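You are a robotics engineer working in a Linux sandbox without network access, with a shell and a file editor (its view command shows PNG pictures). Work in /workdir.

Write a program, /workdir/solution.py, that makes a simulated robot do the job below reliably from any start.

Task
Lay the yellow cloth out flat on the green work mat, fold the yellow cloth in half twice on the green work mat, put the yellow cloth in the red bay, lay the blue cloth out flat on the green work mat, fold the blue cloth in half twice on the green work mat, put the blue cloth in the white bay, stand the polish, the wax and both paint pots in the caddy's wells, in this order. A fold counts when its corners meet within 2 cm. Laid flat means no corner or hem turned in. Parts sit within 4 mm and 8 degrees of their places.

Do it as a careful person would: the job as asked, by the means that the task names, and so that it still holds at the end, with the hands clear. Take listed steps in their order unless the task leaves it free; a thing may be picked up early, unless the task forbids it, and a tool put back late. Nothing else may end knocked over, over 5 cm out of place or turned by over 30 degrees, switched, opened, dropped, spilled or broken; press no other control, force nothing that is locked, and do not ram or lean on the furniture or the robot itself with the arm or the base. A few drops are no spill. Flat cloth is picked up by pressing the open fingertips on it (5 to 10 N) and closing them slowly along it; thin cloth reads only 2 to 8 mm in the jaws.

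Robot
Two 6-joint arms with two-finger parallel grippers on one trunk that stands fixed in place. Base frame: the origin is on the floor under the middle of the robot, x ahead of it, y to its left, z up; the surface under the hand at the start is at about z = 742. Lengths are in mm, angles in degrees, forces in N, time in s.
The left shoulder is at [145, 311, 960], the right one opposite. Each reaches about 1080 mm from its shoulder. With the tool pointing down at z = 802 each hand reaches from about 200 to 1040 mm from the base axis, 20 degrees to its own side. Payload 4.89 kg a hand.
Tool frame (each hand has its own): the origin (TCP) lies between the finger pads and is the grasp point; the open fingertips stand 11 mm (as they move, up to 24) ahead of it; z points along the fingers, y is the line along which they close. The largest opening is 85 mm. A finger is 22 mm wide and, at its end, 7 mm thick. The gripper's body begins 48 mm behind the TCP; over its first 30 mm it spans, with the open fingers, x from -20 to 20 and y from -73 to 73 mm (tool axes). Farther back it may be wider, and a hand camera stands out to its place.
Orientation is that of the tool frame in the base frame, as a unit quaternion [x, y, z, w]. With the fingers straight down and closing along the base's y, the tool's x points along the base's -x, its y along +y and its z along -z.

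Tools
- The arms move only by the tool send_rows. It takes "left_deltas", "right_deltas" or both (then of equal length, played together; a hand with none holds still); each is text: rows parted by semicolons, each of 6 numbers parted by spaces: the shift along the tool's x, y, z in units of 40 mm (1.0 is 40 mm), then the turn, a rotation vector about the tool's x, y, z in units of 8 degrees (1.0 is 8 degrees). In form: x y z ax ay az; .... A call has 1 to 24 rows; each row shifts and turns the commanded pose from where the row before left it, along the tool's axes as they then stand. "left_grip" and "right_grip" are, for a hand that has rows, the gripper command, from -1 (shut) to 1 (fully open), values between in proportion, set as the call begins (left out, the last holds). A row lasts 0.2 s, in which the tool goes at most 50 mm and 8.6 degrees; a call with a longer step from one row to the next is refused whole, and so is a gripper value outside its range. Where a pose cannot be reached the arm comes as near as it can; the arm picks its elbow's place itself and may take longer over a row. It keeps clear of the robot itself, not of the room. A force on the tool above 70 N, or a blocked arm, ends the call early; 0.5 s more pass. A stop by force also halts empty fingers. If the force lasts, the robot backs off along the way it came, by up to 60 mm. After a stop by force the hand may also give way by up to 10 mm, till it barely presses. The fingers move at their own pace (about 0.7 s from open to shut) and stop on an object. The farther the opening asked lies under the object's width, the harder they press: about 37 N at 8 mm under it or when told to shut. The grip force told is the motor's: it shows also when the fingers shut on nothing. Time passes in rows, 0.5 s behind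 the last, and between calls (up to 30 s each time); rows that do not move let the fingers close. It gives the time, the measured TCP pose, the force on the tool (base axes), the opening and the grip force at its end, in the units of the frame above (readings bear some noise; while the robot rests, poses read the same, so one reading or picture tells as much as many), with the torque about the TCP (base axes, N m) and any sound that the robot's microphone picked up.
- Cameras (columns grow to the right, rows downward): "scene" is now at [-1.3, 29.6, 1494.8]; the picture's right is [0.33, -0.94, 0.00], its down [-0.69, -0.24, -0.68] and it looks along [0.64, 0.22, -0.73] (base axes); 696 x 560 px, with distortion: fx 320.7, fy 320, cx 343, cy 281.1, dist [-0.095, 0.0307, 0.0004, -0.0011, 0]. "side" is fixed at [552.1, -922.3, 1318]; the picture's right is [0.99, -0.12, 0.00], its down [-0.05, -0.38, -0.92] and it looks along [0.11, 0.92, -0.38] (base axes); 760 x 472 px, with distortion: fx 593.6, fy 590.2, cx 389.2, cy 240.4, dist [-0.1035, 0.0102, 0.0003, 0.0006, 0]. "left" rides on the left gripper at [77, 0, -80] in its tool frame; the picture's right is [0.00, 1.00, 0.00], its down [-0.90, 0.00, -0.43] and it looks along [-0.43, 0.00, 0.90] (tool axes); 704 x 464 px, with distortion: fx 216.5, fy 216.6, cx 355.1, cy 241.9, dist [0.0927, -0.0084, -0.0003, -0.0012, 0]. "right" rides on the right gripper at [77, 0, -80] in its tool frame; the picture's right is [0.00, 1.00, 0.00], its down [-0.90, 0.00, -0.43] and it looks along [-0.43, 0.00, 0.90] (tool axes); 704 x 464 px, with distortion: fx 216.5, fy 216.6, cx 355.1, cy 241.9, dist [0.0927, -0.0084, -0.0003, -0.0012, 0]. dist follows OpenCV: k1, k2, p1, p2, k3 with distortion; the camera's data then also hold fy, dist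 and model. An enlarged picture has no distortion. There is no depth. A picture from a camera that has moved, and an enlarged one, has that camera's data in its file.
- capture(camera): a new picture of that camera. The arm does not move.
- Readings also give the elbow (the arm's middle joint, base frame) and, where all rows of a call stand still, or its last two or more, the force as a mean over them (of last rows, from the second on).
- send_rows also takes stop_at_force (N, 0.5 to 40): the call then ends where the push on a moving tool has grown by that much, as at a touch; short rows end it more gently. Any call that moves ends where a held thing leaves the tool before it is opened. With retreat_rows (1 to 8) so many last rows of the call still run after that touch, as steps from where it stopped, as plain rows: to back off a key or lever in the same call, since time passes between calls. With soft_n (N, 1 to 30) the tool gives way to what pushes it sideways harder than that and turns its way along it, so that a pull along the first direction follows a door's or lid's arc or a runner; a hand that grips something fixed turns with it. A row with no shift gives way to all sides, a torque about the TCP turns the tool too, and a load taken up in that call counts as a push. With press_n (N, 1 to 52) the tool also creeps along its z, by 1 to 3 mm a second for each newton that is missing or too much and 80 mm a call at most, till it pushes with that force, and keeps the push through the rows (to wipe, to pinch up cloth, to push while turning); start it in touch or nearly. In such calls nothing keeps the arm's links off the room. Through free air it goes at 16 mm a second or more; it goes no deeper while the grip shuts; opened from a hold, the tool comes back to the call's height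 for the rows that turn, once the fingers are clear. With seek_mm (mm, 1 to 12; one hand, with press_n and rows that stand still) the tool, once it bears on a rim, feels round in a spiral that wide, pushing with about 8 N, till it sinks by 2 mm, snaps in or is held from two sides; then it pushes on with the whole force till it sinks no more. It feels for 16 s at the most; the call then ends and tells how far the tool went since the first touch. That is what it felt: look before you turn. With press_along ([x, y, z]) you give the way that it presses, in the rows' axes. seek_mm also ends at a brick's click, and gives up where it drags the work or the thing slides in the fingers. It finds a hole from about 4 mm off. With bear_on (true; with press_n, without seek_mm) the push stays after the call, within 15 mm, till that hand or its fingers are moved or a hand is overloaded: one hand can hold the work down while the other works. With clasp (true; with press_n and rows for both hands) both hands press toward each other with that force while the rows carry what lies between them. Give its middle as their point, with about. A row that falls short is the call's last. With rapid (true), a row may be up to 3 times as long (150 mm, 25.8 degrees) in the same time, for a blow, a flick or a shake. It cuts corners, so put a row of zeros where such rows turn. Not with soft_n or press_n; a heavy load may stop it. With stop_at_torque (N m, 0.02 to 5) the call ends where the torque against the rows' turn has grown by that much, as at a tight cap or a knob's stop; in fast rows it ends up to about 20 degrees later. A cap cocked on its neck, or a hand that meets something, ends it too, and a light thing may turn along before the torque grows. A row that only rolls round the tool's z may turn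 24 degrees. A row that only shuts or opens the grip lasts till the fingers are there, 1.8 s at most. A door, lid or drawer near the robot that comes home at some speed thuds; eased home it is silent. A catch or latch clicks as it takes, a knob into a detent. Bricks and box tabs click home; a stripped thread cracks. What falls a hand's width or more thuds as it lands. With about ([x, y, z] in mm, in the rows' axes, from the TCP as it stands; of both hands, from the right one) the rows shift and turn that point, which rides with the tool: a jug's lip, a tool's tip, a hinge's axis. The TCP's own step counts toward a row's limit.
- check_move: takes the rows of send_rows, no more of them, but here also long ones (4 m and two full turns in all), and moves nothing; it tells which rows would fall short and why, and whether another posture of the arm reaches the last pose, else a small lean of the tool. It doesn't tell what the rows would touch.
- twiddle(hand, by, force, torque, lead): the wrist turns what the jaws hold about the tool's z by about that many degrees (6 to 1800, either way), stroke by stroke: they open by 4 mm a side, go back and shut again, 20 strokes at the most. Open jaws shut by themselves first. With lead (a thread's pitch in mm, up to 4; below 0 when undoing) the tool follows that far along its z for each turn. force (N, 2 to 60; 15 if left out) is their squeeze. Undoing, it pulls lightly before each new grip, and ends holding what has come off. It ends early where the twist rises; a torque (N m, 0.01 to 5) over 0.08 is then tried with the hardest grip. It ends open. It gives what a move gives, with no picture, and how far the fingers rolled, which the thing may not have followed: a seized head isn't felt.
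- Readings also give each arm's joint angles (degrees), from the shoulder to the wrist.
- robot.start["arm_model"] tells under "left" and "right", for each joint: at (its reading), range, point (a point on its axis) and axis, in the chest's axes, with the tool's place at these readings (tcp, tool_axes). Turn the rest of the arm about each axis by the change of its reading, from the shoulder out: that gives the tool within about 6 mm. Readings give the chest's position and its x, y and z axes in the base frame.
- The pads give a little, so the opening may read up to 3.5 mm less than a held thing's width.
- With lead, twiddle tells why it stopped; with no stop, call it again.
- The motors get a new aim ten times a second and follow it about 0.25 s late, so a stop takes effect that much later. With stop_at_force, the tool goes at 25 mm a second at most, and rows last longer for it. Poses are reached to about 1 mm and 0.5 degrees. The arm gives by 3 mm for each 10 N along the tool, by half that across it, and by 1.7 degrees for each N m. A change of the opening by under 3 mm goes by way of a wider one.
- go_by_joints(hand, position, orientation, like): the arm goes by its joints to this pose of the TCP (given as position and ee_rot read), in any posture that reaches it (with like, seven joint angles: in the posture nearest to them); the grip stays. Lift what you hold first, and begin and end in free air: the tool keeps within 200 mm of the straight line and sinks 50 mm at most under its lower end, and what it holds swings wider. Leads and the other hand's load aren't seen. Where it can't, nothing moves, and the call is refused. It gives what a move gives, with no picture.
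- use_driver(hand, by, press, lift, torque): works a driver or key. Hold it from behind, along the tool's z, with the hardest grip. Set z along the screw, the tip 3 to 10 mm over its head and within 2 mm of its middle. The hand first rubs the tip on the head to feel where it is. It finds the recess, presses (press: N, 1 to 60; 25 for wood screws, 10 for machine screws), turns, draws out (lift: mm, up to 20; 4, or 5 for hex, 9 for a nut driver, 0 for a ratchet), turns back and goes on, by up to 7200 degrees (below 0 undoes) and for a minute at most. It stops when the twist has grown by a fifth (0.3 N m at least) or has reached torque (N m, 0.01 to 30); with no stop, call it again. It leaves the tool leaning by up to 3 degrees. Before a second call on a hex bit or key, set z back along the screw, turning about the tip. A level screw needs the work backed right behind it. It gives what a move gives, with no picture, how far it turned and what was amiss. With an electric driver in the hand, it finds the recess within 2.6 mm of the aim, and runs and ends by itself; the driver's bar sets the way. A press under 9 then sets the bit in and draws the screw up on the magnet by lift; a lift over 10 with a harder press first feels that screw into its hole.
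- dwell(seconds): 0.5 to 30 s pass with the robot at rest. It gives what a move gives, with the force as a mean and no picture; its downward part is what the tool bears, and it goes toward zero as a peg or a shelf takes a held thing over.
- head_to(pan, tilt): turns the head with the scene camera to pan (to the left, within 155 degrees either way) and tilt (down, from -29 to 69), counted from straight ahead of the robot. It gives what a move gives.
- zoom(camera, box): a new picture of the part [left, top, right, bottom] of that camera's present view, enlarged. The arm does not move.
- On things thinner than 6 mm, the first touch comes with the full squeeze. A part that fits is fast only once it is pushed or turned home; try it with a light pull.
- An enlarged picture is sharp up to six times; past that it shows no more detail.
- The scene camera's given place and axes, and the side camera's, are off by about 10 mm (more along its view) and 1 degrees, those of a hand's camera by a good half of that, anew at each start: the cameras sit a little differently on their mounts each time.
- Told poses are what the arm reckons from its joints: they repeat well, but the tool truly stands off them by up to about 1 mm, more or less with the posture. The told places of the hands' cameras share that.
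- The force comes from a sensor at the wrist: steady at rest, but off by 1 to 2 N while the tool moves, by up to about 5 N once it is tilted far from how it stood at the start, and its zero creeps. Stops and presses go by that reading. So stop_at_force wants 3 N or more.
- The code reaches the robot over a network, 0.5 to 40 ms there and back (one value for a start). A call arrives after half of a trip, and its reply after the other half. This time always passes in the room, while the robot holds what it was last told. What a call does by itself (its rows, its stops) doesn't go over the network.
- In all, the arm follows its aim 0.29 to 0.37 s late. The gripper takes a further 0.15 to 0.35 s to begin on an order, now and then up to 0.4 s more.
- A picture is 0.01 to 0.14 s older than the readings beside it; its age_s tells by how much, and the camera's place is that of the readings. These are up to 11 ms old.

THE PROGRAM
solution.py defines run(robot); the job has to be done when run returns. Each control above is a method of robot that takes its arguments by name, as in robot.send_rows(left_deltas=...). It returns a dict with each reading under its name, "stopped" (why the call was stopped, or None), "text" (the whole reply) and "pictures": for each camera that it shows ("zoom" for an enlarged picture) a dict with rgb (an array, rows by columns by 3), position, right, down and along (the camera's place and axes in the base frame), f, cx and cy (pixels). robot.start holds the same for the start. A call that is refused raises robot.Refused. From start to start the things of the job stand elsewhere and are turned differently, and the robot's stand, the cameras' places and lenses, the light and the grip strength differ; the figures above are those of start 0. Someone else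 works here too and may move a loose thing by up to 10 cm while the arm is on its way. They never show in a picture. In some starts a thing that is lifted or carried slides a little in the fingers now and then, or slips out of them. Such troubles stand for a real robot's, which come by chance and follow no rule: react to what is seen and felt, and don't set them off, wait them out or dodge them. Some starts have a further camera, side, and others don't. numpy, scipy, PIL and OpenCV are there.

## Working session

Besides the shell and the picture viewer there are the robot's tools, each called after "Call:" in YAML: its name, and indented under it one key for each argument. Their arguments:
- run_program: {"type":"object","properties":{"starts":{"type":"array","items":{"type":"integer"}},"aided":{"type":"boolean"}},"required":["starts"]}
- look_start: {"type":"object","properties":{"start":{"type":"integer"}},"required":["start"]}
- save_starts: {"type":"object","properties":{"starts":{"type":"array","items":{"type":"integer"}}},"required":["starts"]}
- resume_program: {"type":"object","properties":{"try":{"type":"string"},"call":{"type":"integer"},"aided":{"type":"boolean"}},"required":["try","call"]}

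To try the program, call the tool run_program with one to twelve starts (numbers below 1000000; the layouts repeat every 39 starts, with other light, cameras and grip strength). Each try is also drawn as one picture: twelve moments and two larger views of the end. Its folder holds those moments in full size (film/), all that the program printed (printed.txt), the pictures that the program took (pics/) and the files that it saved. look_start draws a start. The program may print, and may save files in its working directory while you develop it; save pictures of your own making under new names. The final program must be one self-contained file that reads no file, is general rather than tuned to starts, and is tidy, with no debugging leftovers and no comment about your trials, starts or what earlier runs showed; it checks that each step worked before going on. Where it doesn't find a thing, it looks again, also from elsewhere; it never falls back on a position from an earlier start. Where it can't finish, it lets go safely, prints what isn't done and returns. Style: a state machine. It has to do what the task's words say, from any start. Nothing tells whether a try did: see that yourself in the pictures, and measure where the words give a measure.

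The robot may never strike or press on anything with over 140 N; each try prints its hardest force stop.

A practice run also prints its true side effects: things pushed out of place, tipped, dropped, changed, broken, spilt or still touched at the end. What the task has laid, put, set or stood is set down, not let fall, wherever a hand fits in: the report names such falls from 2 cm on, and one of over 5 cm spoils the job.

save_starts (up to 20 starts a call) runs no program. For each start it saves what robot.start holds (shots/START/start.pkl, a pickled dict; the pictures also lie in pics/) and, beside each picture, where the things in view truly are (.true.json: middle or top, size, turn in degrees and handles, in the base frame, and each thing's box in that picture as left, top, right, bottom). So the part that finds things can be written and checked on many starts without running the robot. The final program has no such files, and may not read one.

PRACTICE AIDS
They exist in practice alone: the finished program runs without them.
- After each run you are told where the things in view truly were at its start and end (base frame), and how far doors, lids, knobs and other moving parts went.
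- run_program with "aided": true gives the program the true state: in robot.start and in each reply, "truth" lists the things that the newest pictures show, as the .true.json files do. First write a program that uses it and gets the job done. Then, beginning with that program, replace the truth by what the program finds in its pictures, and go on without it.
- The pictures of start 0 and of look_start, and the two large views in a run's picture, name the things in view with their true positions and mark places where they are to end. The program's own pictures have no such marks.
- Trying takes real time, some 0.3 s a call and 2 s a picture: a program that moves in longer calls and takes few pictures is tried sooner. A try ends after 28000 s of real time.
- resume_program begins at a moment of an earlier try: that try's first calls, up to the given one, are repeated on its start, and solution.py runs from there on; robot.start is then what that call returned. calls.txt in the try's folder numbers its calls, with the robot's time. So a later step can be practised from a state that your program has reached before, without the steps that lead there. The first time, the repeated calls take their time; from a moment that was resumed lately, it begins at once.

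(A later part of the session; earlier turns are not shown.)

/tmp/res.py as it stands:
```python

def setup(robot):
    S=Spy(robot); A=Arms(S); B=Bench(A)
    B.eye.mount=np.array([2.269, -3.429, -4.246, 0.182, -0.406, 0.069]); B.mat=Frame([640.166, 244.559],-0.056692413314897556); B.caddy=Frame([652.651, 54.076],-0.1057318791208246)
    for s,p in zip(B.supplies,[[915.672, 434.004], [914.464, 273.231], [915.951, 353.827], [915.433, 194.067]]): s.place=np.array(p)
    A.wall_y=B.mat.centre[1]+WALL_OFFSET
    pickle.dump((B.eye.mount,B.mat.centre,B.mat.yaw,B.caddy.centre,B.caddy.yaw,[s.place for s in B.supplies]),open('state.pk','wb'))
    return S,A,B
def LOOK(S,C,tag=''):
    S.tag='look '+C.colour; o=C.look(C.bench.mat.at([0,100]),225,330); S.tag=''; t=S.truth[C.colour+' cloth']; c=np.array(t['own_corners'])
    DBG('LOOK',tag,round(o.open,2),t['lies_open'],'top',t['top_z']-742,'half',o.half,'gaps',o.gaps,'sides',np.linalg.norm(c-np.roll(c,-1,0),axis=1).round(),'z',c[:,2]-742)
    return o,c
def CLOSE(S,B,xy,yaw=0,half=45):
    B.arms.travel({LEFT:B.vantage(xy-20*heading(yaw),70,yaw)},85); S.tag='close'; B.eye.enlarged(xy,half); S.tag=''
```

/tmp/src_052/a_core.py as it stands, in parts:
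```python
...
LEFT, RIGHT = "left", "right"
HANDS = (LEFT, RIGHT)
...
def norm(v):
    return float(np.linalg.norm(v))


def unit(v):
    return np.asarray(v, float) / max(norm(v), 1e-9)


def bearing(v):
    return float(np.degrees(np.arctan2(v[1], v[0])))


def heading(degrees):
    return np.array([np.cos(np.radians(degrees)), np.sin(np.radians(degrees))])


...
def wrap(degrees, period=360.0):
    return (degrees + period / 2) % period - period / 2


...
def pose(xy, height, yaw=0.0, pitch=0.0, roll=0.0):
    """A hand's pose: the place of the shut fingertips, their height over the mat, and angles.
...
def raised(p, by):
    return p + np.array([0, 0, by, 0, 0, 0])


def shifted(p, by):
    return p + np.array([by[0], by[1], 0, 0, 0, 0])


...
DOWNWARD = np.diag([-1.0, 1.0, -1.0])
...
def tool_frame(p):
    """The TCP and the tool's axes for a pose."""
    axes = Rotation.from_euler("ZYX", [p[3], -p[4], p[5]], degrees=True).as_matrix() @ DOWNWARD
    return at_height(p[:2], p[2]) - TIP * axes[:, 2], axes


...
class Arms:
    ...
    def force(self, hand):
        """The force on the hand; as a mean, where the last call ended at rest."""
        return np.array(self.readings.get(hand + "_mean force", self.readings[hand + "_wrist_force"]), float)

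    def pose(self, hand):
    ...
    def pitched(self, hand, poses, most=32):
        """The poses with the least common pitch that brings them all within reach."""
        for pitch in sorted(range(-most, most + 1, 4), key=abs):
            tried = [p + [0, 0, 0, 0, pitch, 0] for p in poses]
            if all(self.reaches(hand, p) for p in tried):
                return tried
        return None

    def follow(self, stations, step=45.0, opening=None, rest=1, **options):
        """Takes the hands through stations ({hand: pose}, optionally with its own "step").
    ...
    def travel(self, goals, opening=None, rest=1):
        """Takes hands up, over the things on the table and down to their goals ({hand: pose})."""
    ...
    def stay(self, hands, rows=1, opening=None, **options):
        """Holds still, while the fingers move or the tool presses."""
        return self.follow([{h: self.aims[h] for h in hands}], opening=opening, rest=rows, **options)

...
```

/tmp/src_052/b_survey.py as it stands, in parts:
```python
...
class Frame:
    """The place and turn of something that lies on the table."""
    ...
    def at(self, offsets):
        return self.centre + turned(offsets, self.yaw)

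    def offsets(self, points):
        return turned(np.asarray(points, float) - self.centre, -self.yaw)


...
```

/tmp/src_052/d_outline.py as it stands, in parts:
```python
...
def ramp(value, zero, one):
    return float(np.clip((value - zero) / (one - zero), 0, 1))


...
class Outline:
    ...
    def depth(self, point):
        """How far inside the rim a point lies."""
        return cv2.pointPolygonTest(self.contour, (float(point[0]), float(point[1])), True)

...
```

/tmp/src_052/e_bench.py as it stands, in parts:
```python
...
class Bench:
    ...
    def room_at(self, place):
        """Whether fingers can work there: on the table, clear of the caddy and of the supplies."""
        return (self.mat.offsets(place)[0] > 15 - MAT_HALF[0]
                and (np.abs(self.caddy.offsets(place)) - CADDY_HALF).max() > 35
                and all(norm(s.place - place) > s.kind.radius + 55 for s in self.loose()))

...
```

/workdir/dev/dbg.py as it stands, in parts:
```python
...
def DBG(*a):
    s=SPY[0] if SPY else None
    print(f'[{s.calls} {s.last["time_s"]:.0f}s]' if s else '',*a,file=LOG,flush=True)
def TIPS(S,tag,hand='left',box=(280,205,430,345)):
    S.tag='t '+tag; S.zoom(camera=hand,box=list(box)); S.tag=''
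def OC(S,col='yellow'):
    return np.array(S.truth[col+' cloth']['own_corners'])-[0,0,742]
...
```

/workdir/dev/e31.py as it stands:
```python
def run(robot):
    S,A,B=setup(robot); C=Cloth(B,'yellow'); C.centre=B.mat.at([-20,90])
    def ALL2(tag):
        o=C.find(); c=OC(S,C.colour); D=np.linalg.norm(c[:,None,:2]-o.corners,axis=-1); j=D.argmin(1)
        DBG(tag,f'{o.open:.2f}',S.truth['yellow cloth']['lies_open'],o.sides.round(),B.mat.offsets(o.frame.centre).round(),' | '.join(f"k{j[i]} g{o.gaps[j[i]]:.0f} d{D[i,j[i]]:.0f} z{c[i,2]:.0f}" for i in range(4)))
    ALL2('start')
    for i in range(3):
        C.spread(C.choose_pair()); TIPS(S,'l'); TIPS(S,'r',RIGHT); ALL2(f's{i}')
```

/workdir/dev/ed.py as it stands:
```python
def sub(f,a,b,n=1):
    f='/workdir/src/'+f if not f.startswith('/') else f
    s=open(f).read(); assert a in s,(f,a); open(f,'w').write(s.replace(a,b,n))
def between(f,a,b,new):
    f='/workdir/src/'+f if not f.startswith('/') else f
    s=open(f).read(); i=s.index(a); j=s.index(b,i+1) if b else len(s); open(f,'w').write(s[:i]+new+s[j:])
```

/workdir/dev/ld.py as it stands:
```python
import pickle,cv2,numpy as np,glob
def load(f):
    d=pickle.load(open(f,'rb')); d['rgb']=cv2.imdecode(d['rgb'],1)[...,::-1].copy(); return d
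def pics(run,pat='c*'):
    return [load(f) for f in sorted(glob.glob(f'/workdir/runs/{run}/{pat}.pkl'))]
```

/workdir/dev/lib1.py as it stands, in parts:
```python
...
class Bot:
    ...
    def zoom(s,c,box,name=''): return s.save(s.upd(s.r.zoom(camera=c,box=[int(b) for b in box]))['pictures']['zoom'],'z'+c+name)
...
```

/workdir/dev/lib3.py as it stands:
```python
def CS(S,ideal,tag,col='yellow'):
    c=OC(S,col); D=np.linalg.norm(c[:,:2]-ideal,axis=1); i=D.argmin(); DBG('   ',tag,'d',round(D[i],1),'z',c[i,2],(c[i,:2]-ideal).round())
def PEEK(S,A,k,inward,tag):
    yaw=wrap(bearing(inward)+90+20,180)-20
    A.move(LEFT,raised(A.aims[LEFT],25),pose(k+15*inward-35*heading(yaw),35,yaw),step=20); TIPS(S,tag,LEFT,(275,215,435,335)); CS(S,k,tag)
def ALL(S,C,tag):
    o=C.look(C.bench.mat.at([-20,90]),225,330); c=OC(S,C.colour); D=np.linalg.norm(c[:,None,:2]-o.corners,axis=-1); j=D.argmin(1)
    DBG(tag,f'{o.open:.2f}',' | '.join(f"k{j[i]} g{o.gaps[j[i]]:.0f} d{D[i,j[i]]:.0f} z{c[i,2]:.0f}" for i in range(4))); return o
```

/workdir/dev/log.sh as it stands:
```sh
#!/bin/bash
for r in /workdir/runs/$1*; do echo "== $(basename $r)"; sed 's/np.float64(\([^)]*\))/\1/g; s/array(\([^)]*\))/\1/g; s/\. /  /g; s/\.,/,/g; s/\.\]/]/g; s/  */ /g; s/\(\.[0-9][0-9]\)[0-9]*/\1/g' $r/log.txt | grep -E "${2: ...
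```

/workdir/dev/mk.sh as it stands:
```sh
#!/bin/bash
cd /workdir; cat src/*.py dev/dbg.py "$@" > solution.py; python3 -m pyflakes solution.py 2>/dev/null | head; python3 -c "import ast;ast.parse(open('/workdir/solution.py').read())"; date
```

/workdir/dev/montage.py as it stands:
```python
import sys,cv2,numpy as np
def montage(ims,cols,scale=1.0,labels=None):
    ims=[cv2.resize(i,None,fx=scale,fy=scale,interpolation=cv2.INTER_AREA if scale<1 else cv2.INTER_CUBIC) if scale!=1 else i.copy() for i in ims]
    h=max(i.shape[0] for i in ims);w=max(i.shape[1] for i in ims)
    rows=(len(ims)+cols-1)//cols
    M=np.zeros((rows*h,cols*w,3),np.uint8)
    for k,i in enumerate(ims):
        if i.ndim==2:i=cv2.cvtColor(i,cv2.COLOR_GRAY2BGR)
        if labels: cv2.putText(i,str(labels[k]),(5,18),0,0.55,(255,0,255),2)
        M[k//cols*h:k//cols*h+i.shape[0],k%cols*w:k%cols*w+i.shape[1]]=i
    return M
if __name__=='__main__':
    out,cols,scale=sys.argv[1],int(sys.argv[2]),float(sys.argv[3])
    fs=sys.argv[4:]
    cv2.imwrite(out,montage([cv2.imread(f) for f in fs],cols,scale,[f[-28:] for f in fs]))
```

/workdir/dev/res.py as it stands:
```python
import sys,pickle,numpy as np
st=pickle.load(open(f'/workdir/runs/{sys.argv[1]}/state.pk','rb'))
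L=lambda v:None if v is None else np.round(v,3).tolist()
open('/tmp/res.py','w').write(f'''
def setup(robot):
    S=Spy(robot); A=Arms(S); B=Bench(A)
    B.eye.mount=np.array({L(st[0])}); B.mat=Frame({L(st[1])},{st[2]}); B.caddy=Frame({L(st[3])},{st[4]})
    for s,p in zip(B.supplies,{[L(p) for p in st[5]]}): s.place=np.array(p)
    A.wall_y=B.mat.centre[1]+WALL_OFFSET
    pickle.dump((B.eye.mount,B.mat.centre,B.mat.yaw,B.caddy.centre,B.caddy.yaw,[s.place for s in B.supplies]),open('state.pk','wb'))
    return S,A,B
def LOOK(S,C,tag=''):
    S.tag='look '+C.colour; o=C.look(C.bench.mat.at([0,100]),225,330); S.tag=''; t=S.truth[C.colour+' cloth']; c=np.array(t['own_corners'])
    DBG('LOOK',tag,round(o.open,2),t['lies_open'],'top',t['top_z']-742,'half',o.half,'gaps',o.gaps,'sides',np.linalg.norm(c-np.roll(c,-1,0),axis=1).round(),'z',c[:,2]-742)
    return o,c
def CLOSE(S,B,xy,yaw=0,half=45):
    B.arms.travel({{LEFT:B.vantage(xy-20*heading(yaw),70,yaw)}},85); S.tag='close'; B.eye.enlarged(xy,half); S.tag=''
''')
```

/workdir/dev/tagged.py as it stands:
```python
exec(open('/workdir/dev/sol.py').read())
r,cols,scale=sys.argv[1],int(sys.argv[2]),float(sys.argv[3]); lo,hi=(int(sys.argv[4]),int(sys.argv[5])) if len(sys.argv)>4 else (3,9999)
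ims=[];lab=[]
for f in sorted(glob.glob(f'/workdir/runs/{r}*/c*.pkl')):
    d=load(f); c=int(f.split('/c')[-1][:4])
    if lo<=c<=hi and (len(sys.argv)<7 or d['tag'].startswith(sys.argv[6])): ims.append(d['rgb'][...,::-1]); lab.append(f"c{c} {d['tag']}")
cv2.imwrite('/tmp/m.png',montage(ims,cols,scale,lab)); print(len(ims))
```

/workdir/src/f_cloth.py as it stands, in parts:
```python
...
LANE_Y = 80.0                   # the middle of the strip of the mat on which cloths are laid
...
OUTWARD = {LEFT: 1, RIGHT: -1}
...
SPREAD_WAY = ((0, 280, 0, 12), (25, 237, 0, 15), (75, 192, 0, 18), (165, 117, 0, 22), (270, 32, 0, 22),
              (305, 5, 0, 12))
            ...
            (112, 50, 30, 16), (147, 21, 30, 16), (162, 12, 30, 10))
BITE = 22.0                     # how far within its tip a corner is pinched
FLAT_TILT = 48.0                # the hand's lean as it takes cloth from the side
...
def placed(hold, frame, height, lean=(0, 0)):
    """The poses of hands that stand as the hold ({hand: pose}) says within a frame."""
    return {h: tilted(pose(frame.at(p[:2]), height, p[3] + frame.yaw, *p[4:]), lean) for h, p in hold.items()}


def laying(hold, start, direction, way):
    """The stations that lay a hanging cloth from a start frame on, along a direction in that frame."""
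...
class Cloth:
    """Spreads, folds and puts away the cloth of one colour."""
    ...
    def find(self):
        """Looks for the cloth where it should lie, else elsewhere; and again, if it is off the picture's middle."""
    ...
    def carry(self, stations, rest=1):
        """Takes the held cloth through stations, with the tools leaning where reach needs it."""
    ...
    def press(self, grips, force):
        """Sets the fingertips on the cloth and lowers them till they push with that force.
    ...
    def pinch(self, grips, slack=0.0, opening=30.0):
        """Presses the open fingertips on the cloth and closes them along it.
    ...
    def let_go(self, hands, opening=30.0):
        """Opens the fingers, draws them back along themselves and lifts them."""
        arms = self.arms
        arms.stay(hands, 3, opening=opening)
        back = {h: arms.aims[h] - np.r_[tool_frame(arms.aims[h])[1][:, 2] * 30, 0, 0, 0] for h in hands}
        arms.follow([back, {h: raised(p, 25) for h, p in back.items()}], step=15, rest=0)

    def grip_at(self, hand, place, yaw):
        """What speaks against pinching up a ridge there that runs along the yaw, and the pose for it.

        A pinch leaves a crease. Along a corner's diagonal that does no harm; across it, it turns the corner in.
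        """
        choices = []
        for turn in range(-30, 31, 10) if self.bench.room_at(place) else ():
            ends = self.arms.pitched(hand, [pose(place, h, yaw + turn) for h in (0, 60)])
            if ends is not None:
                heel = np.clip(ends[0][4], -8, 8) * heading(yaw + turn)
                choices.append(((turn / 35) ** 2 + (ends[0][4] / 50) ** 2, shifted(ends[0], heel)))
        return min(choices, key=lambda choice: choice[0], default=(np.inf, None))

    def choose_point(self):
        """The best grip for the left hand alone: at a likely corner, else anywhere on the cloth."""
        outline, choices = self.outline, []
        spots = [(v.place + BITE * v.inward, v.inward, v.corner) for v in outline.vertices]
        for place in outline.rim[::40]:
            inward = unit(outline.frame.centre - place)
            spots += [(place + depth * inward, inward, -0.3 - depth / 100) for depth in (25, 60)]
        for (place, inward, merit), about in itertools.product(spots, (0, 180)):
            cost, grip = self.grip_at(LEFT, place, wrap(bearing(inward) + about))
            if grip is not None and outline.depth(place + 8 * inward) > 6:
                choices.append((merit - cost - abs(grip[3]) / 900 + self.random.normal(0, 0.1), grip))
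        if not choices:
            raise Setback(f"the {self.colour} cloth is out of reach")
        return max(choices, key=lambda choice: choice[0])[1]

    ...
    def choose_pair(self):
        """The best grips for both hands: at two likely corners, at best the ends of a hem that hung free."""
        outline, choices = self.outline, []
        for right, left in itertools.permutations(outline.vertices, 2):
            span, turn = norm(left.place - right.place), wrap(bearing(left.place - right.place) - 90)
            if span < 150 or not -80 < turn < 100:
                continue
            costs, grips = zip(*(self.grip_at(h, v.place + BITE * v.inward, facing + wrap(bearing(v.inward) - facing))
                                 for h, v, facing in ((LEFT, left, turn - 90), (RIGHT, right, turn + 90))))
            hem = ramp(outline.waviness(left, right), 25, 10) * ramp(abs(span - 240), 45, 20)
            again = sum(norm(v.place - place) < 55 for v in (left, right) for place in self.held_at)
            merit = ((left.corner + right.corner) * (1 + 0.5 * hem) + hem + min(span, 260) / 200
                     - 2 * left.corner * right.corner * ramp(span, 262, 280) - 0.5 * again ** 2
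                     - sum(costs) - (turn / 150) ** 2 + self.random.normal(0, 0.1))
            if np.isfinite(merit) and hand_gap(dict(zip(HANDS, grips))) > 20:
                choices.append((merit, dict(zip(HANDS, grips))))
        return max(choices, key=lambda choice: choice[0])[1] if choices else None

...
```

View /tmp/m.png

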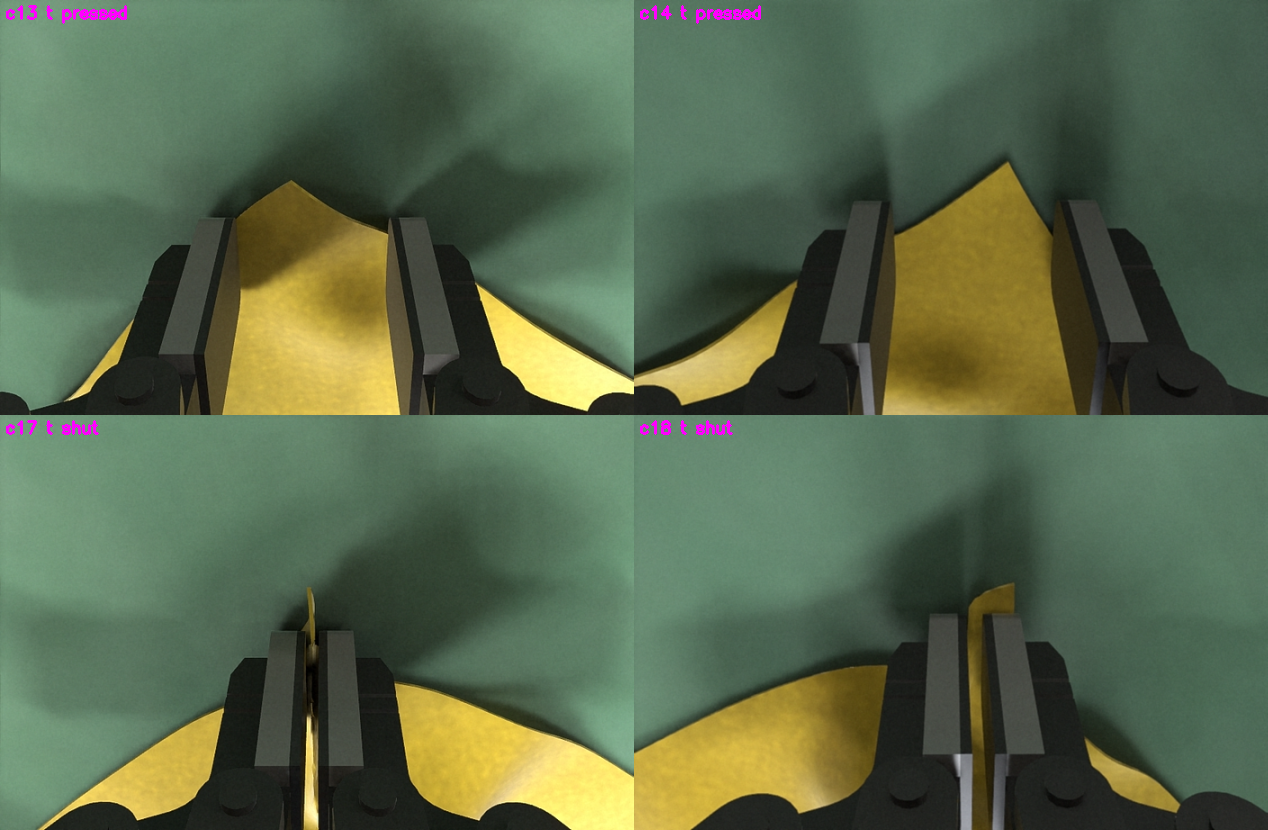

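```bash
cd /workdir && cat > /tmp/p.py <<'EOF'
exec(open('/workdir/dev/ed.py').read())
F='f_cloth.py'
between(F,'    def grip_at(','    def choose_point(','''    def grip_at(self, hand, tip, inward, yaw):
        """What speaks against pinching up a ridge that runs inward from a tip, and the pose for it.

        A pinch leaves a crease. Along a corner's diagonal that does no harm; across it, it turns the corner in.
        """
        place, choices = tip + BITE * inward, []
        for turn in range(-30, 31, 10) if self.bench.room_at(place) else ():
            ends = self.arms.pitched(hand, [pose(place, h, yaw + turn) for h in (0, 60)])
            if ends is not None:
                heel = np.clip(2 * ends[0][4] * heading(yaw) @ inward, -2, 9) * inward
                choices.append(((turn / 35) ** 2 + (ends[0][4] / 50) ** 2, shifted(ends[0], heel)))
        return min(choices, key=lambda choice: choice[0], default=(np.inf, None))

''')
sub(F,'(v.place + BITE * v.inward, v.inward, v.corner)','(v.place, v.inward, v.corner)')
sub(F,'-0.3 - depth / 100) for depth in (25, 60)','-0.55 - depth / 100) for depth in (0, 35)')
sub(F,'self.grip_at(LEFT, place, wrap(','self.grip_at(LEFT, place, inward, wrap(')
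sub(F,'outline.depth(place + 8 * inward) > 6','outline.depth(place + BITE * inward) > 6')
sub(F,'self.grip_at(h, v.place + BITE * v.inward, facing','self.grip_at(h, v.place, v.inward, facing')
sub(F,'BITE = 22.0','BITE = 28.0')
EOF
python3 /tmp/p.py;  dev/mk.sh /tmp/res.py dev/lib3.py dev/e31.py
```

```text
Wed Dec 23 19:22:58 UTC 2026
```

Call:
resume_program:
  try: "037_start3"
  call: 113
  aided: true

```text
start 3: the program crashed; ended at 353 s after 99 calls; force stops 0; side effects: pk yellow cloth is still touched; picture: runs/056_start3/film.png
truly, at the start (base frame, mm): yellow cloth middle [577.0, 703.0, 756.0], its own corners [[480.0, 740.0, 741.0], [544.0, 689.0, 741.0], [641.0, 622.0, 741.0], [671.0, 777.0, 742.0]], 30% lying open; green work mat top [640.0, 245.0, 742.0], turned -90.0 degrees; red bay top [539.0, 53.0, 746.0], turned -90.0 degrees; blue cloth middle [812.0, 651.0, 760.0], its own corners [[738.0, 684.0, 742.0], [803.0, 614.0, 740.0], [829.0, 606.0, 799.0], [817.0, 724.0, 741.0]], 25% lying open; white bay top [767.0, 53.0, 746.0], turned -90.0 degrees; polish bottle middle [688.0, 466.0, 786.0], turned -144.0 degrees; wax tin middle [761.0, 314.0, 760.0], turned 63.0 degrees; paint pot middle [783.0, 449.0, 762.0], turned 24.0 degrees; paint pot middle [746.0, 232.0, 762.0], turned 134.0 degrees; polishing caddy middle [653.0, 53.0, 752.0], turned -90.0 degrees; instruction sheet middle [535.0, -200.0, 750.0], its own corners [[423.0, -138.0, 750.0], [438.0, -285.0, 750.0], [647.0, -263.0, 750.0], [632.0, -116.0, 750.0]], 100% lying open
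truly, at the end (base frame, mm): yellow cloth middle [595.0, 330.0, 750.0], its own corners [[701.0, 450.0, 799.0], [721.0, 230.0, 743.0], [485.0, 195.0, 749.0], [476.0, 449.0, 750.0]], 82% lying open; green work mat top [640.0, 245.0, 742.0], turned -90.0 degrees; red bay top [539.0, 53.0, 746.0], turned -90.0 degrees; blue cloth middle [812.0, 651.0, 760.0], its own corners [[738.0, 684.0, 742.0], [803.0, 614.0, 740.0], [829.0, 606.0, 799.0], [817.0, 724.0, 741.0]], 25% lying open; white bay top [767.0, 53.0, 746.0], turned -90.0 degrees; polish bottle middle [915.0, 434.0, 784.0], turned -144.0 degrees; wax tin middle [914.0, 274.0, 758.0], turned 62.0 degrees; paint pot middle [916.0, 354.0, 760.0], turned 24.0 degrees; paint pot middle [916.0, 194.0, 760.0], turned 134.0 degrees; polishing caddy middle [653.0, 53.0, 752.0], turned -90.0 degrees
truly, parts that move: parts scale tare button slides from 0 (shut) to 2 (open) mm: -0 at the start, -0 to -0 on the way, -0 at the end
Traceback (most recent call last):
  File "solution.py", line 1499, in run
    C.spread(C.choose_pair()); TIPS(S,'l'); TIPS(S,'r',RIGHT); ALL2(f's{i}')
    ~~~~~~~~^^^^^^^^^^^^^^^^^
  File "solution.py", line 1109, in spread
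    self.carry(stations, rest=3)
    ~~~~~~~~~~^^^^^^^^^^^^^^^^^^
  File "solution.py", line 980, in carry
    self.arms.follow(stations, rest=rest)
    ~~~~~~~~~~~~~~~~^^^^^^^^^^^^^^^^^^^^^
  File "solution.py", line 204, in follow
    raise (Slipped if "left the tool" in why else Setback)(why)
<run_path>.Slipped: stopped in row 4 (right hand): the held thing left the tool; the commanded pose is now the measured one
```

```bash
cd /workdir; dev/log.sh 056; python3 dev/tagged.py 056 9 0.31 4 999
```

```text
== 056_start3
[3 198s] start 1.03 0.97 [251 248 252 255] [-29 79] k2 g1 d4 z12 | k1 g0 d3 z1 | k0 g5 d7 z10 | k3 g6 d6 z1
[18 222s] shut ('l', 545, 0, 1.3, 6.1, 2.8) ('r', 798, -8, 2.2, 6.41, 0.0)
[31 240s] shut ('r', 798, -8, 1.9, 8.6, 6.0)
[42 261s] s0 0.86 0.82 [234 207 236 240] [-29 68] k2 g0 d13 z15 | k1 g5 d19 z1 | k0 g0 d14 z8 | k3 g6 d4 z1
[57 284s] shut ('l', 327, 0, 1.3, 5.51, 2.8) ('r', 667, 0, 0.8, 8.18, 3.2)
[60 292s] pull 181 0.62
[62 294s] pull 184 2.61
[62 294s] drawn 170 184 2.61 [1.6, 2.3]
[72 308s] s1 0.96 0.91 [234 236 247 236] [-55 85] k2 g0 d2 z3 | k1 g1 d21 z15 | k0 g0 d13 z12 | k3 g0 d2 z12
[86 331s] shut ('l', 515, 0, 1.4, 7.14, 3.2) ('r', 798, 0, 0.6, 7.95, 0.0)
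[98 352s] shut ('r', 798, 0, 1.3, 10.31, 5.3)
[99 353s] TEXT ['stopped in row 4 (right hand): the held thing left the tool; the commanded pose is now the measured one']
26
```

View /tmp/m.png

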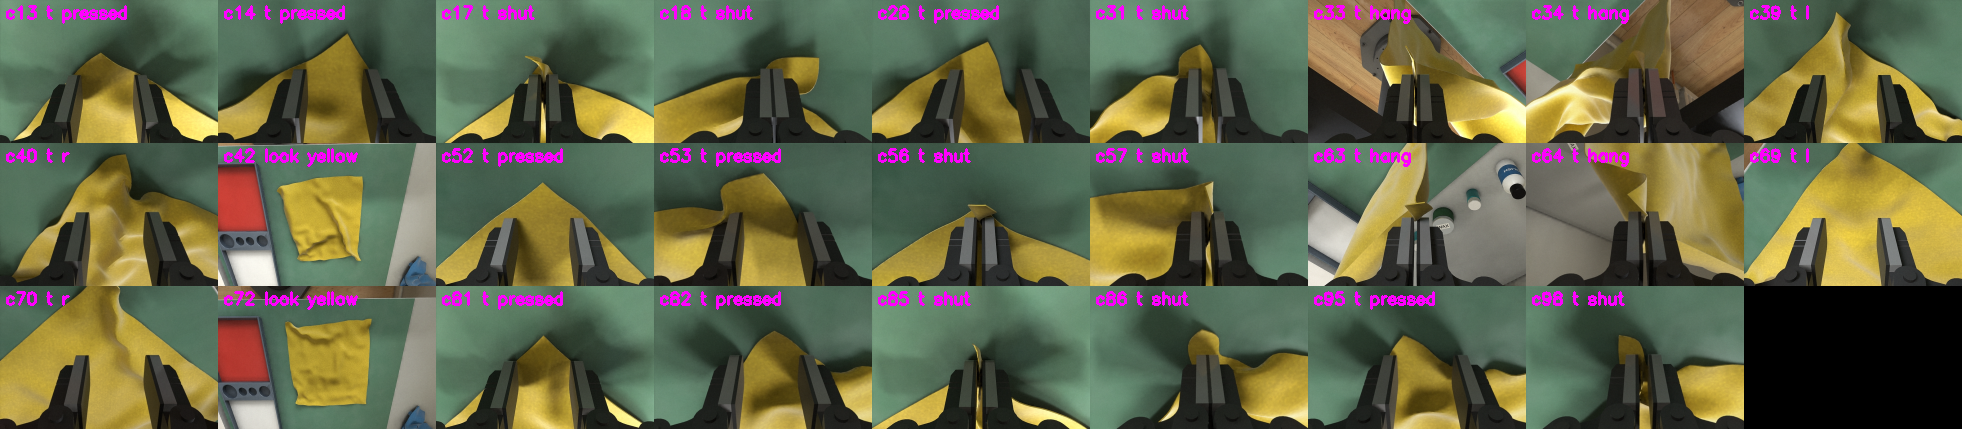

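```bash
cd /workdir && cat > /tmp/t.py <<'EOF'
exec(open('/workdir/dev/sol.py').read())
for f in sorted(glob.glob('/workdir/runs/05[56]_start3/c*zoom.pkl')):
    d=load(f); R=d['readings']
    if d['tag'] in('t pressed','t shut','t l','t r'):
        h=min(HANDS,key=lambda h:norm(np.array(R[h+'_position'])-d['position']))
        ax=Rotation.from_quat(R[h+'_ee_rot']).as_matrix(); yaw,nod,roll=Rotation.from_matrix(ax@DOWNWARD).as_euler('ZYX',degrees=True)
        print(f[14:17],f[-13:-9],d['tag'],h[0],'M',R[h+'_moment'],'tool',np.round(ax.T@R[h+'_moment'],3).tolist(),'F',R[h+'_wrist_force'],'ypr %.1f %.2f %.2f'%(yaw,-nod,roll),R[h+'_width'])
print(R.keys())
EOF
python3 /tmp/t.py
```

```text
055 0013 t pressed l M [0.11, 0.08, -0.01] tool [0.136, 0.005, 0.01] F [0.1, -0.7, 5.0] ypr -141.9 0.04 0.11 29.9
055 0014 t pressed r M [-0.15, 0.06, 0.0] tool [-0.158, 0.027, -0.022] F [0.0, 0.7, 6.0] ypr 148.4 -7.97 -0.47 30.4
055 0017 t shut l M [0.05, 0.06, -0.01] tool [0.076, -0.017, 0.01] F [-0.2, -0.1, 6.6] ypr -142.1 0.11 -0.04 2.3
055 0018 t shut r M [-0.16, 0.03, -0.02] tool [-0.153, 0.058, -0.002] F [-0.2, 0.4, 6.8] ypr 148.4 -8.22 -0.42 3.2
056 0013 t pressed l M [0.11, 0.08, -0.01] tool [0.136, 0.004, 0.009] F [-0.4, -0.7, 4.7] ypr -142.4 0.36 -0.00 29.9
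056 0014 t pressed r M [-0.17, 0.09, -0.02] tool [-0.193, 0.013, -0.007] F [0.6, 1.0, 6.5] ypr 148.2 -8.04 -0.26 30.4
056 0017 t shut l M [0.11, 0.05, -0.02] tool [0.118, 0.028, 0.02] F [-0.9, -0.9, 6.4] ypr -142.3 -0.00 0.00 2.8
056 0018 t shut r M [-0.16, 0.07, -0.03] tool [-0.175, 0.024, 0.006] F [-0.1, 1.7, 6.2] ypr 148.5 -7.96 -0.10 0.0
056 0028 t pressed r M [0.02, -0.02, -0.01] tool [0.026, 0.006, 0.014] F [0.8, 0.3, 8.1] ypr 147.7 -7.85 -0.48 30.4
056 0031 t shut r M [0.02, 0.0, 0.0] tool [0.017, -0.011, 0.002] F [2.0, 3.0, 9.4] ypr 147.9 -7.89 -0.36 6.0
056 0039 t l l M [0.1, 0.05, -0.01] tool [0.105, 0.04, 0.005] F [0.4, -0.7, -0.2] ypr -132.3 3.71 3.00 29.9
056 0040 t r r M [-0.12, 0.16, 0.04] tool [-0.202, -0.021, -0.019] F [0.9, 0.9, 0.4] ypr 132.3 5.50 -5.34 29.9
056 0052 t pressed l M [0.12, 0.06, -0.01] tool [-0.052, 0.124, 0.01] F [-0.1, -0.7, 5.9] ypr -40.5 0.19 -0.18 30.4
056 0053 t pressed r M [-0.09, 0.11, 0.05] tool [-0.094, 0.107, -0.05] F [-0.2, -0.3, 6.7] ypr 80.3 0.18 -0.15 29.9
056 0056 t shut l M [0.08, 0.07, 0.0] tool [-0.015, 0.105, -0.0] F [0.3, -0.5, 5.6] ypr -40.5 0.04 -0.11 2.8
056 0057 t shut r M [-0.23, 0.09, 0.01] tool [-0.05, 0.242, -0.01] F [1.2, 1.2, 8.1] ypr 80.3 0.59 -0.19 3.2
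056 0069 t l l M [0.15, -0.01, -0.02] tool [-0.106, 0.107, 0.02] F [0.1, -0.9, -0.2] ypr -48.0 4.38 -4.20 29.7
056 0070 t r r M [-0.04, 0.23, 0.06] tool [-0.15, 0.188, -0.017] F [1.7, 0.2, 1.3] ypr 47.5 8.04 6.88 30.4
056 0081 t pressed l M [0.09, 0.06, 0.01] tool [0.105, 0.024, -0.01] F [0.1, -0.5, 5.6] ypr -133.2 -0.26 -0.01 30.4
056 0082 t pressed r M [-0.05, 0.03, 0.03] tool [-0.047, 0.034, -0.03] F [-0.3, 0.2, 6.4] ypr 113.5 -0.22 0.13 30.4
056 0085 t shut l M [0.07, 0.06, -0.02] tool [0.092, 0.01, 0.021] F [-0.3, -0.4, 7.5] ypr -133.2 -0.32 0.14 3.2
056 0086 t shut r M [-0.06, 0.15, 0.03] tool [-0.161, -0.005, -0.031] F [0.2, -0.6, 8.3] ypr 113.4 -0.45 -0.16 0.0
056 0095 t pressed r M [-0.09, 0.14, 0.03] tool [-0.165, 0.025, -0.029] F [-0.6, 0.2, 9.1] ypr 113.9 0.38 -0.16 30.4
056 0098 t shut r M [-0.03, 0.18, 0.03] tool [-0.177, -0.045, -0.03] F [-1.9, -0.4, 10.6] ypr 113.9 0.03 0.16 5.3
dict_keys(['time_s', 'left_position', 'left_ee_rot', 'left_wrist_force', 'left_moment', 'left_width', 'left_grip_force', 'left_joint angles', 'left_elbow', 'right_position', 'right_ee_rot', 'right_wrist_force', 'right_moment', 'right_width', 'right_grip_force', 'right_joint angles', 'right_elbow', 'left_mean force', 'right_mean force'])
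```

```bash
cd /workdir && cat > /tmp/t.py <<'EOF'
import glob,re
n=0;m=[]
for f in glob.glob('/workdir/runs/052*/log.txt'):
    for l in open(f):
        if ' shut ' in l:
            for g in re.findall(r"\('([lr])', (\d+), (-?\d+), np.float64\(([-\d.]+)\), np.float64\(([-\d.]+)\), ([\d.]+)\)",l):
                n+=1
                if float(g[5])<1.5: m.append(g)
print(n,len(m),m)
EOF
python3 /tmp/t.py
cat > dev/e32.py <<'EOF'
def MX(A,h): return (tool_frame(A.pose(h))[1].T@A.readings[h+'_moment'])[:2]
def run(robot):
    S,A,B=setup(robot); C=Cloth(B,'yellow'); C.centre=B.mat.at([-20,90]); o=C.find(); K=o.corners
    for ii in ((2,1),(3,0)):
        G={h:C.grip_at(h,K[i],unit(o.frame.centre-K[i]),bearing(o.frame.centre-K[i]))[1] for h,i in zip(HANDS,ii)}
        A.travel({h:raised(p,12) for h,p in G.items()},30,rest=4)
        free={h:[] for h in HANDS}
        for _ in range(3):
            A.stay(HANDS,3)
            for h in HANDS: free[h].append(MX(A,h))
        DBG('free',[np.round(np.array(free[h]).T*100) for h in HANDS]); 
        if ii[0]==2: DBG(A.readings['text'])
        C.press(G,6); base=dict(A.aims)
        for r in (0,-2,-1,0,1,2,0):
            A.follow([{h:base[h]+[0,0,0,0,0,r] for h in HANDS}],rest=3)
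            DBG(r,*[(h[0],((MX(A,h)-np.mean(free[h],0))*100).round(),A.force(h).round(1),A.pose(h)[[2,5]].round(2)) for h in HANDS])
EOF
dev/mk.sh /tmp/res.py dev/lib3.py dev/e32.py
```

```text
513 50 [('l', '331', '0', '1.0', '5.54', '1.1'), ('l', '331', '0', '1.0', '5.59', '0.0'), ('l', '320', '16', '4.0', '4.91', '1.0'), ('r', '799', '8', '2.4', '7.22', '0.0'), ('r', '799', '8', '2.2', '8.77', '0.0'), ('l', '206', '0', '1.0', '5.07', '0.0'), ('l', '206', '0', '1.4', '4.08', '0.7'), ('l', '245', '0', '1.6', '4.61', '0.0'), ('r', '765', '0', '1.8', '5.61', '1.2'), ('r', '720', '0', '1.7', '5.67', '0.0'), ('r', '720', '0', '1.6', '9.31', '0.0'), ('l', '463', '0', '1.1', '7.28', '0.0'), ('l', '340', '0', '1.3', '5.12', '0.4'), ('l', '340', '0', '1.4', '5.41', '1.2'), ('l', '605', '0', '1.0', '7.79', '0.8'), ('r', '448', '0', '1.3', '5.36', '0.0'), ('r', '448', '0', '1.4', '7.88', '0.0'), ('l', '415', '0', '1.0', '4.65', '0.7'), ('l', '415', '0', '1.3', '5.54', '1.0'), ('r', '775', '0', '3.2', '5.15', '0.0'), ('r', '663', '0', '2.2', '7.32', '1.0'), ('l', '304', '0', '1.1', '5.57', '0.0'), ('r', '743', '0', '1.8', '5.88', '0.0'), ('r', '747', '0', '1.9', '7.19', '0.0'), ('r', '671', '0', '1.7', '6.87', '0.3'), ('l', '465', '0', '1.2', '6.31', '0.0'), ('l', '465', '0', '1.6', '7.43', '0.0'), ('l', '360', '0', '1.8', '5.21', '0.0'), ('r', '585', '0', '1.1', '4.87', '0.0'), ('l', '204', '0', '1.8', '4.86', '0.0'), ('l', '204', '0', '0.7', '7.44', '1.2'), ('l', '218', '0', '1.6', '4.55', '1.2'), ('l', '203', '0', '1.8', '7.36', '0.0'), ('r', '796', '4', '1.5', '6.4', '0.7'), ('l', '500', '0', '1.0', '7.97', '0.0'), ('l', '500', '0', '1.1', '9.34', '0.0'), ('l', '278', '0', '0.7', '3.51', '0.0'), ('l', '261', '0', '1.8', '6.13', '0.0'), ('l', '254', '0', '1.5', '4.25', '0.8'),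 ('r', '689', '0', '1.4', '7.33', '0.0'), ('l', '666', '0', '-0.6', '5.24', '1.2'), ('l', '256', '0', '0.8', '3.46', '0.0'), ('l', '244', '-12', '3.0', '3.45', '0.0'), ('l', '240', '0', '1.4', '4.02', '0.0'), ('l', '447', '0', '1.1', '5.8', '0.0'), ('r', '662', '0', '1.7', '4.93', '1.3'), ('l', '265', '0', '2.0', '4.87', '0.0'), ('l', '440', '0', '1.2', '6.43', '1.2'), ('r', '618', '0', '1.8', '7.45', '0.0'), ('r', '618', '0', '1.6', '9.71', '0.0')]
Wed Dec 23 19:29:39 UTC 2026
```

Call:
resume_program:
  try: "037_start3"
  call: 113
  aided: true

```text
start 3: the program ran to its end; ended at 255 s after 38 calls; force stops 0; side effects: pk yellow cloth is still touched; picture: runs/057_start3/film.png
truly, at the start (base frame, mm): yellow cloth middle [577.0, 703.0, 756.0], its own corners [[480.0, 740.0, 741.0], [544.0, 689.0, 741.0], [641.0, 622.0, 741.0], [671.0, 777.0, 742.0]], 30% lying open; green work mat top [640.0, 245.0, 742.0], turned -90.0 degrees; red bay top [539.0, 53.0, 746.0], turned -90.0 degrees; blue cloth middle [812.0, 651.0, 760.0], its own corners [[738.0, 684.0, 742.0], [803.0, 614.0, 740.0], [829.0, 606.0, 799.0], [817.0, 724.0, 741.0]], 25% lying open; white bay top [767.0, 53.0, 746.0], turned -90.0 degrees; polish bottle middle [688.0, 466.0, 786.0], turned -144.0 degrees; wax tin middle [761.0, 314.0, 760.0], turned 63.0 degrees; paint pot middle [783.0, 449.0, 762.0], turned 24.0 degrees; paint pot middle [746.0, 232.0, 762.0], turned 134.0 degrees; polishing caddy middle [653.0, 53.0, 752.0], turned -90.0 degrees; instruction sheet middle [535.0, -200.0, 750.0], its own corners [[423.0, -138.0, 750.0], [438.0, -285.0, 750.0], [647.0, -263.0, 750.0], [632.0, -116.0, 750.0]], 100% lying open
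truly, at the end (base frame, mm): yellow cloth middle [609.0, 324.0, 743.0], its own corners [[734.0, 448.0, 752.0], [735.0, 200.0, 743.0], [483.0, 199.0, 744.0], [483.0, 446.0, 743.0]], 97% lying open; green work mat top [640.0, 245.0, 742.0], turned -90.0 degrees; red bay top [539.0, 53.0, 746.0], turned -90.0 degrees; blue cloth middle [812.0, 651.0, 760.0], its own corners [[738.0, 684.0, 742.0], [803.0, 614.0, 740.0], [829.0, 606.0, 799.0], [817.0, 724.0, 741.0]], 25% lying open; white bay top [767.0, 53.0, 746.0], turned -90.0 degrees; polish bottle middle [915.0, 434.0, 784.0], turned -144.0 degrees; wax tin middle [914.0, 274.0, 758.0], turned 62.0 degrees; paint pot middle [916.0, 354.0, 760.0], turned 24.0 degrees; paint pot middle [916.0, 194.0, 760.0], turned 134.0 degrees; polishing caddy middle [653.0, 53.0, 752.0], turned -90.0 degrees; instruction sheet middle [535.0, -200.0, 750.0], its own corners [[423.0, -138.0, 750.0], [438.0, -285.0, 750.0], [647.0, -263.0, 750.0], [632.0, -116.0, 750.0]], 100% lying open
truly, parts that move: parts scale tare button slides from 0 (shut) to 2 (open) mm: -0 at the start, -0 to -0 on the way, -0 at the end
```

```bash
cd /workdir; dev/log.sh 057
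```

```text
== 057_start3
[7 207s] free [array([[14, 18, 18],
 [ 4, 2, 6]]), array([[-17, -17, -20],
 [-14, -12, -14]])]
[7 207s] time_s: 207.2
left_position: [715.0, 428.0, 778.2]
left_ee_rot: [0.92, 0.38, -0.00, 0.0]
left_wrist_force: [0.5, -1.1, 0.3]
left_mean force: [0.61, -0.77, 0.34]
left_moment: [0.17, 0.08, 0.0]
left_width: 29.9
left_grip_force: 0.2
left_joint angles: [-12.5, 38.1, 0.0, 96.2, 133.9, 89.9, -147.5]
left_elbow: [317.0, 470.1, 1294.0]
right_position: [708.3, 225.0, 779.4]
right_ee_rot: [0.88, -0.46, -0.09, -0.05]
right_wrist_force: [1.5, -0.1, 0.8]
right_mean force: [1.51, -0.19, 0.74]
right_moment: [0.01, 0.23, 0.08]
right_width: 29.9
right_grip_force: 0.1
right_joint angles: [33.1, 74.2, 0.0, 24.6, 98.5, 77.7, -91.7]
right_elbow: [399.1, -191.0, 1076.0]
left joints allow a turn about the tool's z of: [20.0, -320.0]
right joints allow a turn about the tool's z of: [260.0, -80.0]
chest position: [0.0, 0.1, 960.0]
chest axes: [[1.0, 0.0, 0.0], [0.0, 1.0, 0.0], [0.0, 0.0, 1.0]]
head pan, tilt: [23.4, 48.5]
[16 220s] 0 ('l', [-8, -6], [-0.8, -0.6, 6.9], [ 0.7, -0.1]) ('r', [ 5, 13], [ 0.2, -0.5, 6.6], [ 2.5, -0.3])
[17 222s] -2 ('l', [-19, -6], [-0.9, -1.4, 7 ], [ 1.1, -1.4]) ('r', [-10, 13], [0.9, 1 , 7.8], [ 2.7, -1.9])
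[18 223s] -1 ('l', [-18, -6], [-1.1, -1.7, 6.4], [ 0.6, -0.8]) ('r', [-7, 13], [0.6, 1 , 7.6], [ 2.7, -1.2])
[19 225s] 0 ('l', [-1, 1], [-0.6, -1.2, 6.7], [ 0.5, -0 ]) ('r', [17, 6], [0.4, 0.1, 6.3], [ 2.5, -0.5])
[20 226s] 1 ('l', [ 7, -9], [ 0.2, -1.3, 6.7], [0.8, 1 ]) ('r', [18, 8], [ 0.6, -0.6, 7.9], [2.6, 0.3])
[21 228s] 2 ('l', [ 3, -6], [ 0.4, -0.6, 6.3], [1.2, 2 ]) ('r', [21, 4], [ 0.6, -0.8, 7.5], [3 , 1.7])
[22 229s] 0 ('l', [-7, -3], [-2.1, -3.2, 13.6], [0.3, 0.2]) ('r', [5, 4], [ 1.7, -0.2, 5.5], [ 2.6, -0.3])
[26 238s] free [array([[-9, -8, -6],
 [ 4, 6, 8]]), array([[-2, -2, -1],
 [15, 9, 12]])]
[32 247s] 0 ('l', [2, 1], [-0 , -0.5, 3.3], [ 0.7, -0.3]) ('r', [3, 5], [-0.5, -0.3, 7.7], [ 0.4, -0.1])
[33 248s] -2 ('l', [-6, 2], [ 0.1, -1.1, 3.9], [ 1.4, -2.4]) ('r', [-7, 3], [-1.7, 0.2, 7.7], [ 0.9, -2.1])
[34 250s] -1 ('l', [3, 4], [ 1 , -0.7, 3.3], [ 1 , -1.1]) ('r', [-7, -4], [-1.3, -1 , 6.9], [ 0.6, -1 ])
[35 251s] 0 ('l', [1, 7], [ 0.6, -0.6, 2.6], [ 0.8, -0.5]) ('r', [-7, -4], [-0.5, -1.4, 7 ], [ 0.4, -0 ])
[36 252s] 1 ('l', [12, 6], [ 0.2, -0.9, 3.3], [0.9, 0.7]) ('r', [10, -4], [-0.8, 0.2, 7.3], [0.6, 0.8])
[37 254s] 2 ('l', [13, 5], [ 0.4, -1.4, 3.8], [1.1, 1.3]) ('r', [ 6, -3], [0.6, 0.7, 7.4], [1 , 1.9])
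[38 255s] 0 ('l', [3, 9], [ 0.8, -0.3, 2.7], [ 0.8, -0.3]) ('r', [ 0, -4], [ 0.9, -0 , 6.2], [ 0.3, -0.1])
```

```bash
cd /workdir && sed -i "/TIPS(SPY\[0\], 'pressed'/d" src/f_cloth.py && cat >> dev/lib3.py <<'EOF'
def ALL2(S,C,tag):
    o=C.find(); c=OC(S,C.colour); D=np.linalg.norm(c[:,None,:2]-o.corners,axis=-1); j=D.argmin(1)
    DBG(tag,f'{o.open:.2f}',S.truth[C.colour+' cloth']['lies_open'],'top',S.truth[C.colour+' cloth']['top_z']-742,o.sides.round(),C.bench.mat.offsets(o.frame.centre).round(),' | '.join(f"k{j[i]} g{o.gaps[j[i]]:.0f} d{D[i,j[i]]:.0f} z{c[i,2]:.0f}" for i in range(4))); return o
EOF
cat > dev/e33.py <<'EOF'
def SPREAD(S,C,sense,kind,s,bite=13,lean=0,end=5):
    A=C.arms; mat=C.bench.mat; K=C.outline.corners
    k={LEFT:K[2],RIGHT:K[1]} if sense>0 else {LEFT:K[3],RIGHT:K[0]}
    back={LEFT:unit(K[3]-K[2])*sense,RIGHT:unit(K[0]-K[1])*sense}; along={h:unit(k[RIGHT]-k[LEFT])*OUTWARD[h] for h in HANDS}
    if kind=='c': G={h:pose(k[h]+bite*along[h]+s*back[h],0,bearing(along[h])) for h in HANDS}; fy={h:-90*OUTWARD[h] for h in HANDS}; slack=0
    else: G={h:pose(k[h]+s*along[h]+bite*back[h],0,wrap(bearing(back[h]),180)) for h in HANDS}; fy={h:0 for h in HANDS}; slack=28
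    G={h:A.pitched(h,[p,raised(p,60)])[0] for h,p in G.items()}
    line=G[LEFT][:2]-G[RIGHT][:2]; middle,span,turn=G[RIGHT][:2]+line/2,norm(line)-slack-2,wrap(bearing(line)-90-mat.yaw)
    start=Frame(mat.at([-235 if sense>0 else 150,LANE_Y]),mat.yaw); hold={h:pose([0,OUTWARD[h]*span/2],0,fy[h]) for h in HANDS}
    aloft,st=placed(hold,start,0),[]
    for share,height in ((0,40),(0.1,120),(0.25,200),(0.5,265),(0.75,280),(1,280)):
        frame=Frame(middle+share*(start.at([40*sense,0])-middle),mat.yaw+(1-share)*turn)
        st.append({h:np.r_[p[:3],G[h][3:]+share*(aloft[h][3:]-G[h][3:])] for h,p in placed(hold,frame,height).items()}|{"step":28})
    C.pinch(G,slack); C.carry(st,rest=2); TIPS(S,'hang',LEFT,(200,150,510,400))
    way=[(a,h if h>5 else end,lean*ramp(a,50,250),t) for a,h,_,t in SPREAD_WAY]
    C.carry(laying(hold,start,[sense,0],way)); TIPS(S,'down',LEFT,(200,150,510,400)); C.centre=start.at([205*sense,0]); C.let_go(HANDS)
    TIPS(S,'l'); TIPS(S,'r',RIGHT); ALL2(S,C,f'{sense} {kind} {s}')
EOF
cat > /tmp/e.py <<'EOF'
def run(robot):
    S,A,B=setup(robot); C=Cloth(B,'yellow'); C.centre=B.mat.at([-20,90]); ALL2(S,C,'start')
    SPREAD(S,C,1,'c',22); SPREAD(S,C,-1,'b',32)
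EOF
dev/mk.sh /tmp/res.py dev/lib3.py dev/e33.py /tmp/e.py
```

```text
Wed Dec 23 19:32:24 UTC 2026
```

Call:
resume_program:
  try: "037_start3"
  call: 113
  aided: true

```text
start 3: the program crashed; ended at 261 s after 38 calls; force stops 0; side effects: pk yellow cloth is still touched; picture: runs/058_start3/film.png
truly, at the start (base frame, mm): yellow cloth middle [577.0, 703.0, 756.0], its own corners [[480.0, 740.0, 741.0], [544.0, 689.0, 741.0], [641.0, 622.0, 741.0], [671.0, 777.0, 742.0]], 30% lying open; green work mat top [640.0, 245.0, 742.0], turned -90.0 degrees; red bay top [539.0, 53.0, 746.0], turned -90.0 degrees; blue cloth middle [812.0, 651.0, 760.0], its own corners [[738.0, 684.0, 742.0], [803.0, 614.0, 740.0], [829.0, 606.0, 799.0], [817.0, 724.0, 741.0]], 25% lying open; white bay top [767.0, 53.0, 746.0], turned -90.0 degrees; polish bottle middle [688.0, 466.0, 786.0], turned -144.0 degrees; wax tin middle [761.0, 314.0, 760.0], turned 63.0 degrees; paint pot middle [783.0, 449.0, 762.0], turned 24.0 degrees; paint pot middle [746.0, 232.0, 762.0], turned 134.0 degrees; polishing caddy middle [653.0, 53.0, 752.0], turned -90.0 degrees; instruction sheet middle [535.0, -200.0, 750.0], its own corners [[423.0, -138.0, 750.0], [438.0, -285.0, 750.0], [647.0, -263.0, 750.0], [632.0, -116.0, 750.0]], 100% lying open
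truly, at the end (base frame, mm): yellow cloth middle [609.0, 252.0, 814.0], its own corners [[581.0, 353.0, 743.0], [595.0, 177.0, 743.0], [581.0, 233.0, 977.0], [542.0, 294.0, 770.0]], 22% lying open; green work mat top [640.0, 245.0, 742.0], turned -90.0 degrees; red bay top [539.0, 53.0, 746.0], turned -90.0 degrees; blue cloth middle [812.0, 651.0, 760.0], its own corners [[738.0, 684.0, 742.0], [803.0, 614.0, 740.0], [829.0, 606.0, 799.0], [817.0, 724.0, 741.0]], 25% lying open; white bay top [767.0, 53.0, 746.0], turned -90.0 degrees; polish bottle middle [915.0, 434.0, 784.0], turned -144.0 degrees; wax tin middle [914.0, 274.0, 758.0], turned 62.0 degrees; paint pot middle [916.0, 354.0, 760.0], turned 24.0 degrees; paint pot middle [916.0, 194.0, 760.0], turned 134.0 degrees; polishing caddy middle [653.0, 53.0, 752.0], turned -90.0 degrees
truly, parts that move: parts scale tare button slides from 0 (shut) to 2 (open) mm: -0 at the start, -0 to -0 on the way, -0 at the end
Traceback (most recent call last):
  File "solution.py", line 1513, in run
    SPREAD(S,C,1,'c',22); SPREAD(S,C,-1,'b',32)
                          ~~~~~~^^^^^^^^^^^^^^^
  File "solution.py", line 1507, in SPREAD
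    C.pinch(G,slack); C.carry(st,rest=2); TIPS(S,'hang',LEFT,(200,150,510,400))
                      ~~~~~~~^^^^^^^^^^^
  File "solution.py", line 980, in carry
    self.arms.follow(stations, rest=rest)
    ~~~~~~~~~~~~~~~~^^^^^^^^^^^^^^^^^^^^^
  File "solution.py", line 204, in follow
    raise (Slipped if "left the tool" in why else Setback)(why)
<run_path>.Slipped: stopped in row 13 (left hand): the held thing left the tool; the commanded pose is now the measured one
```

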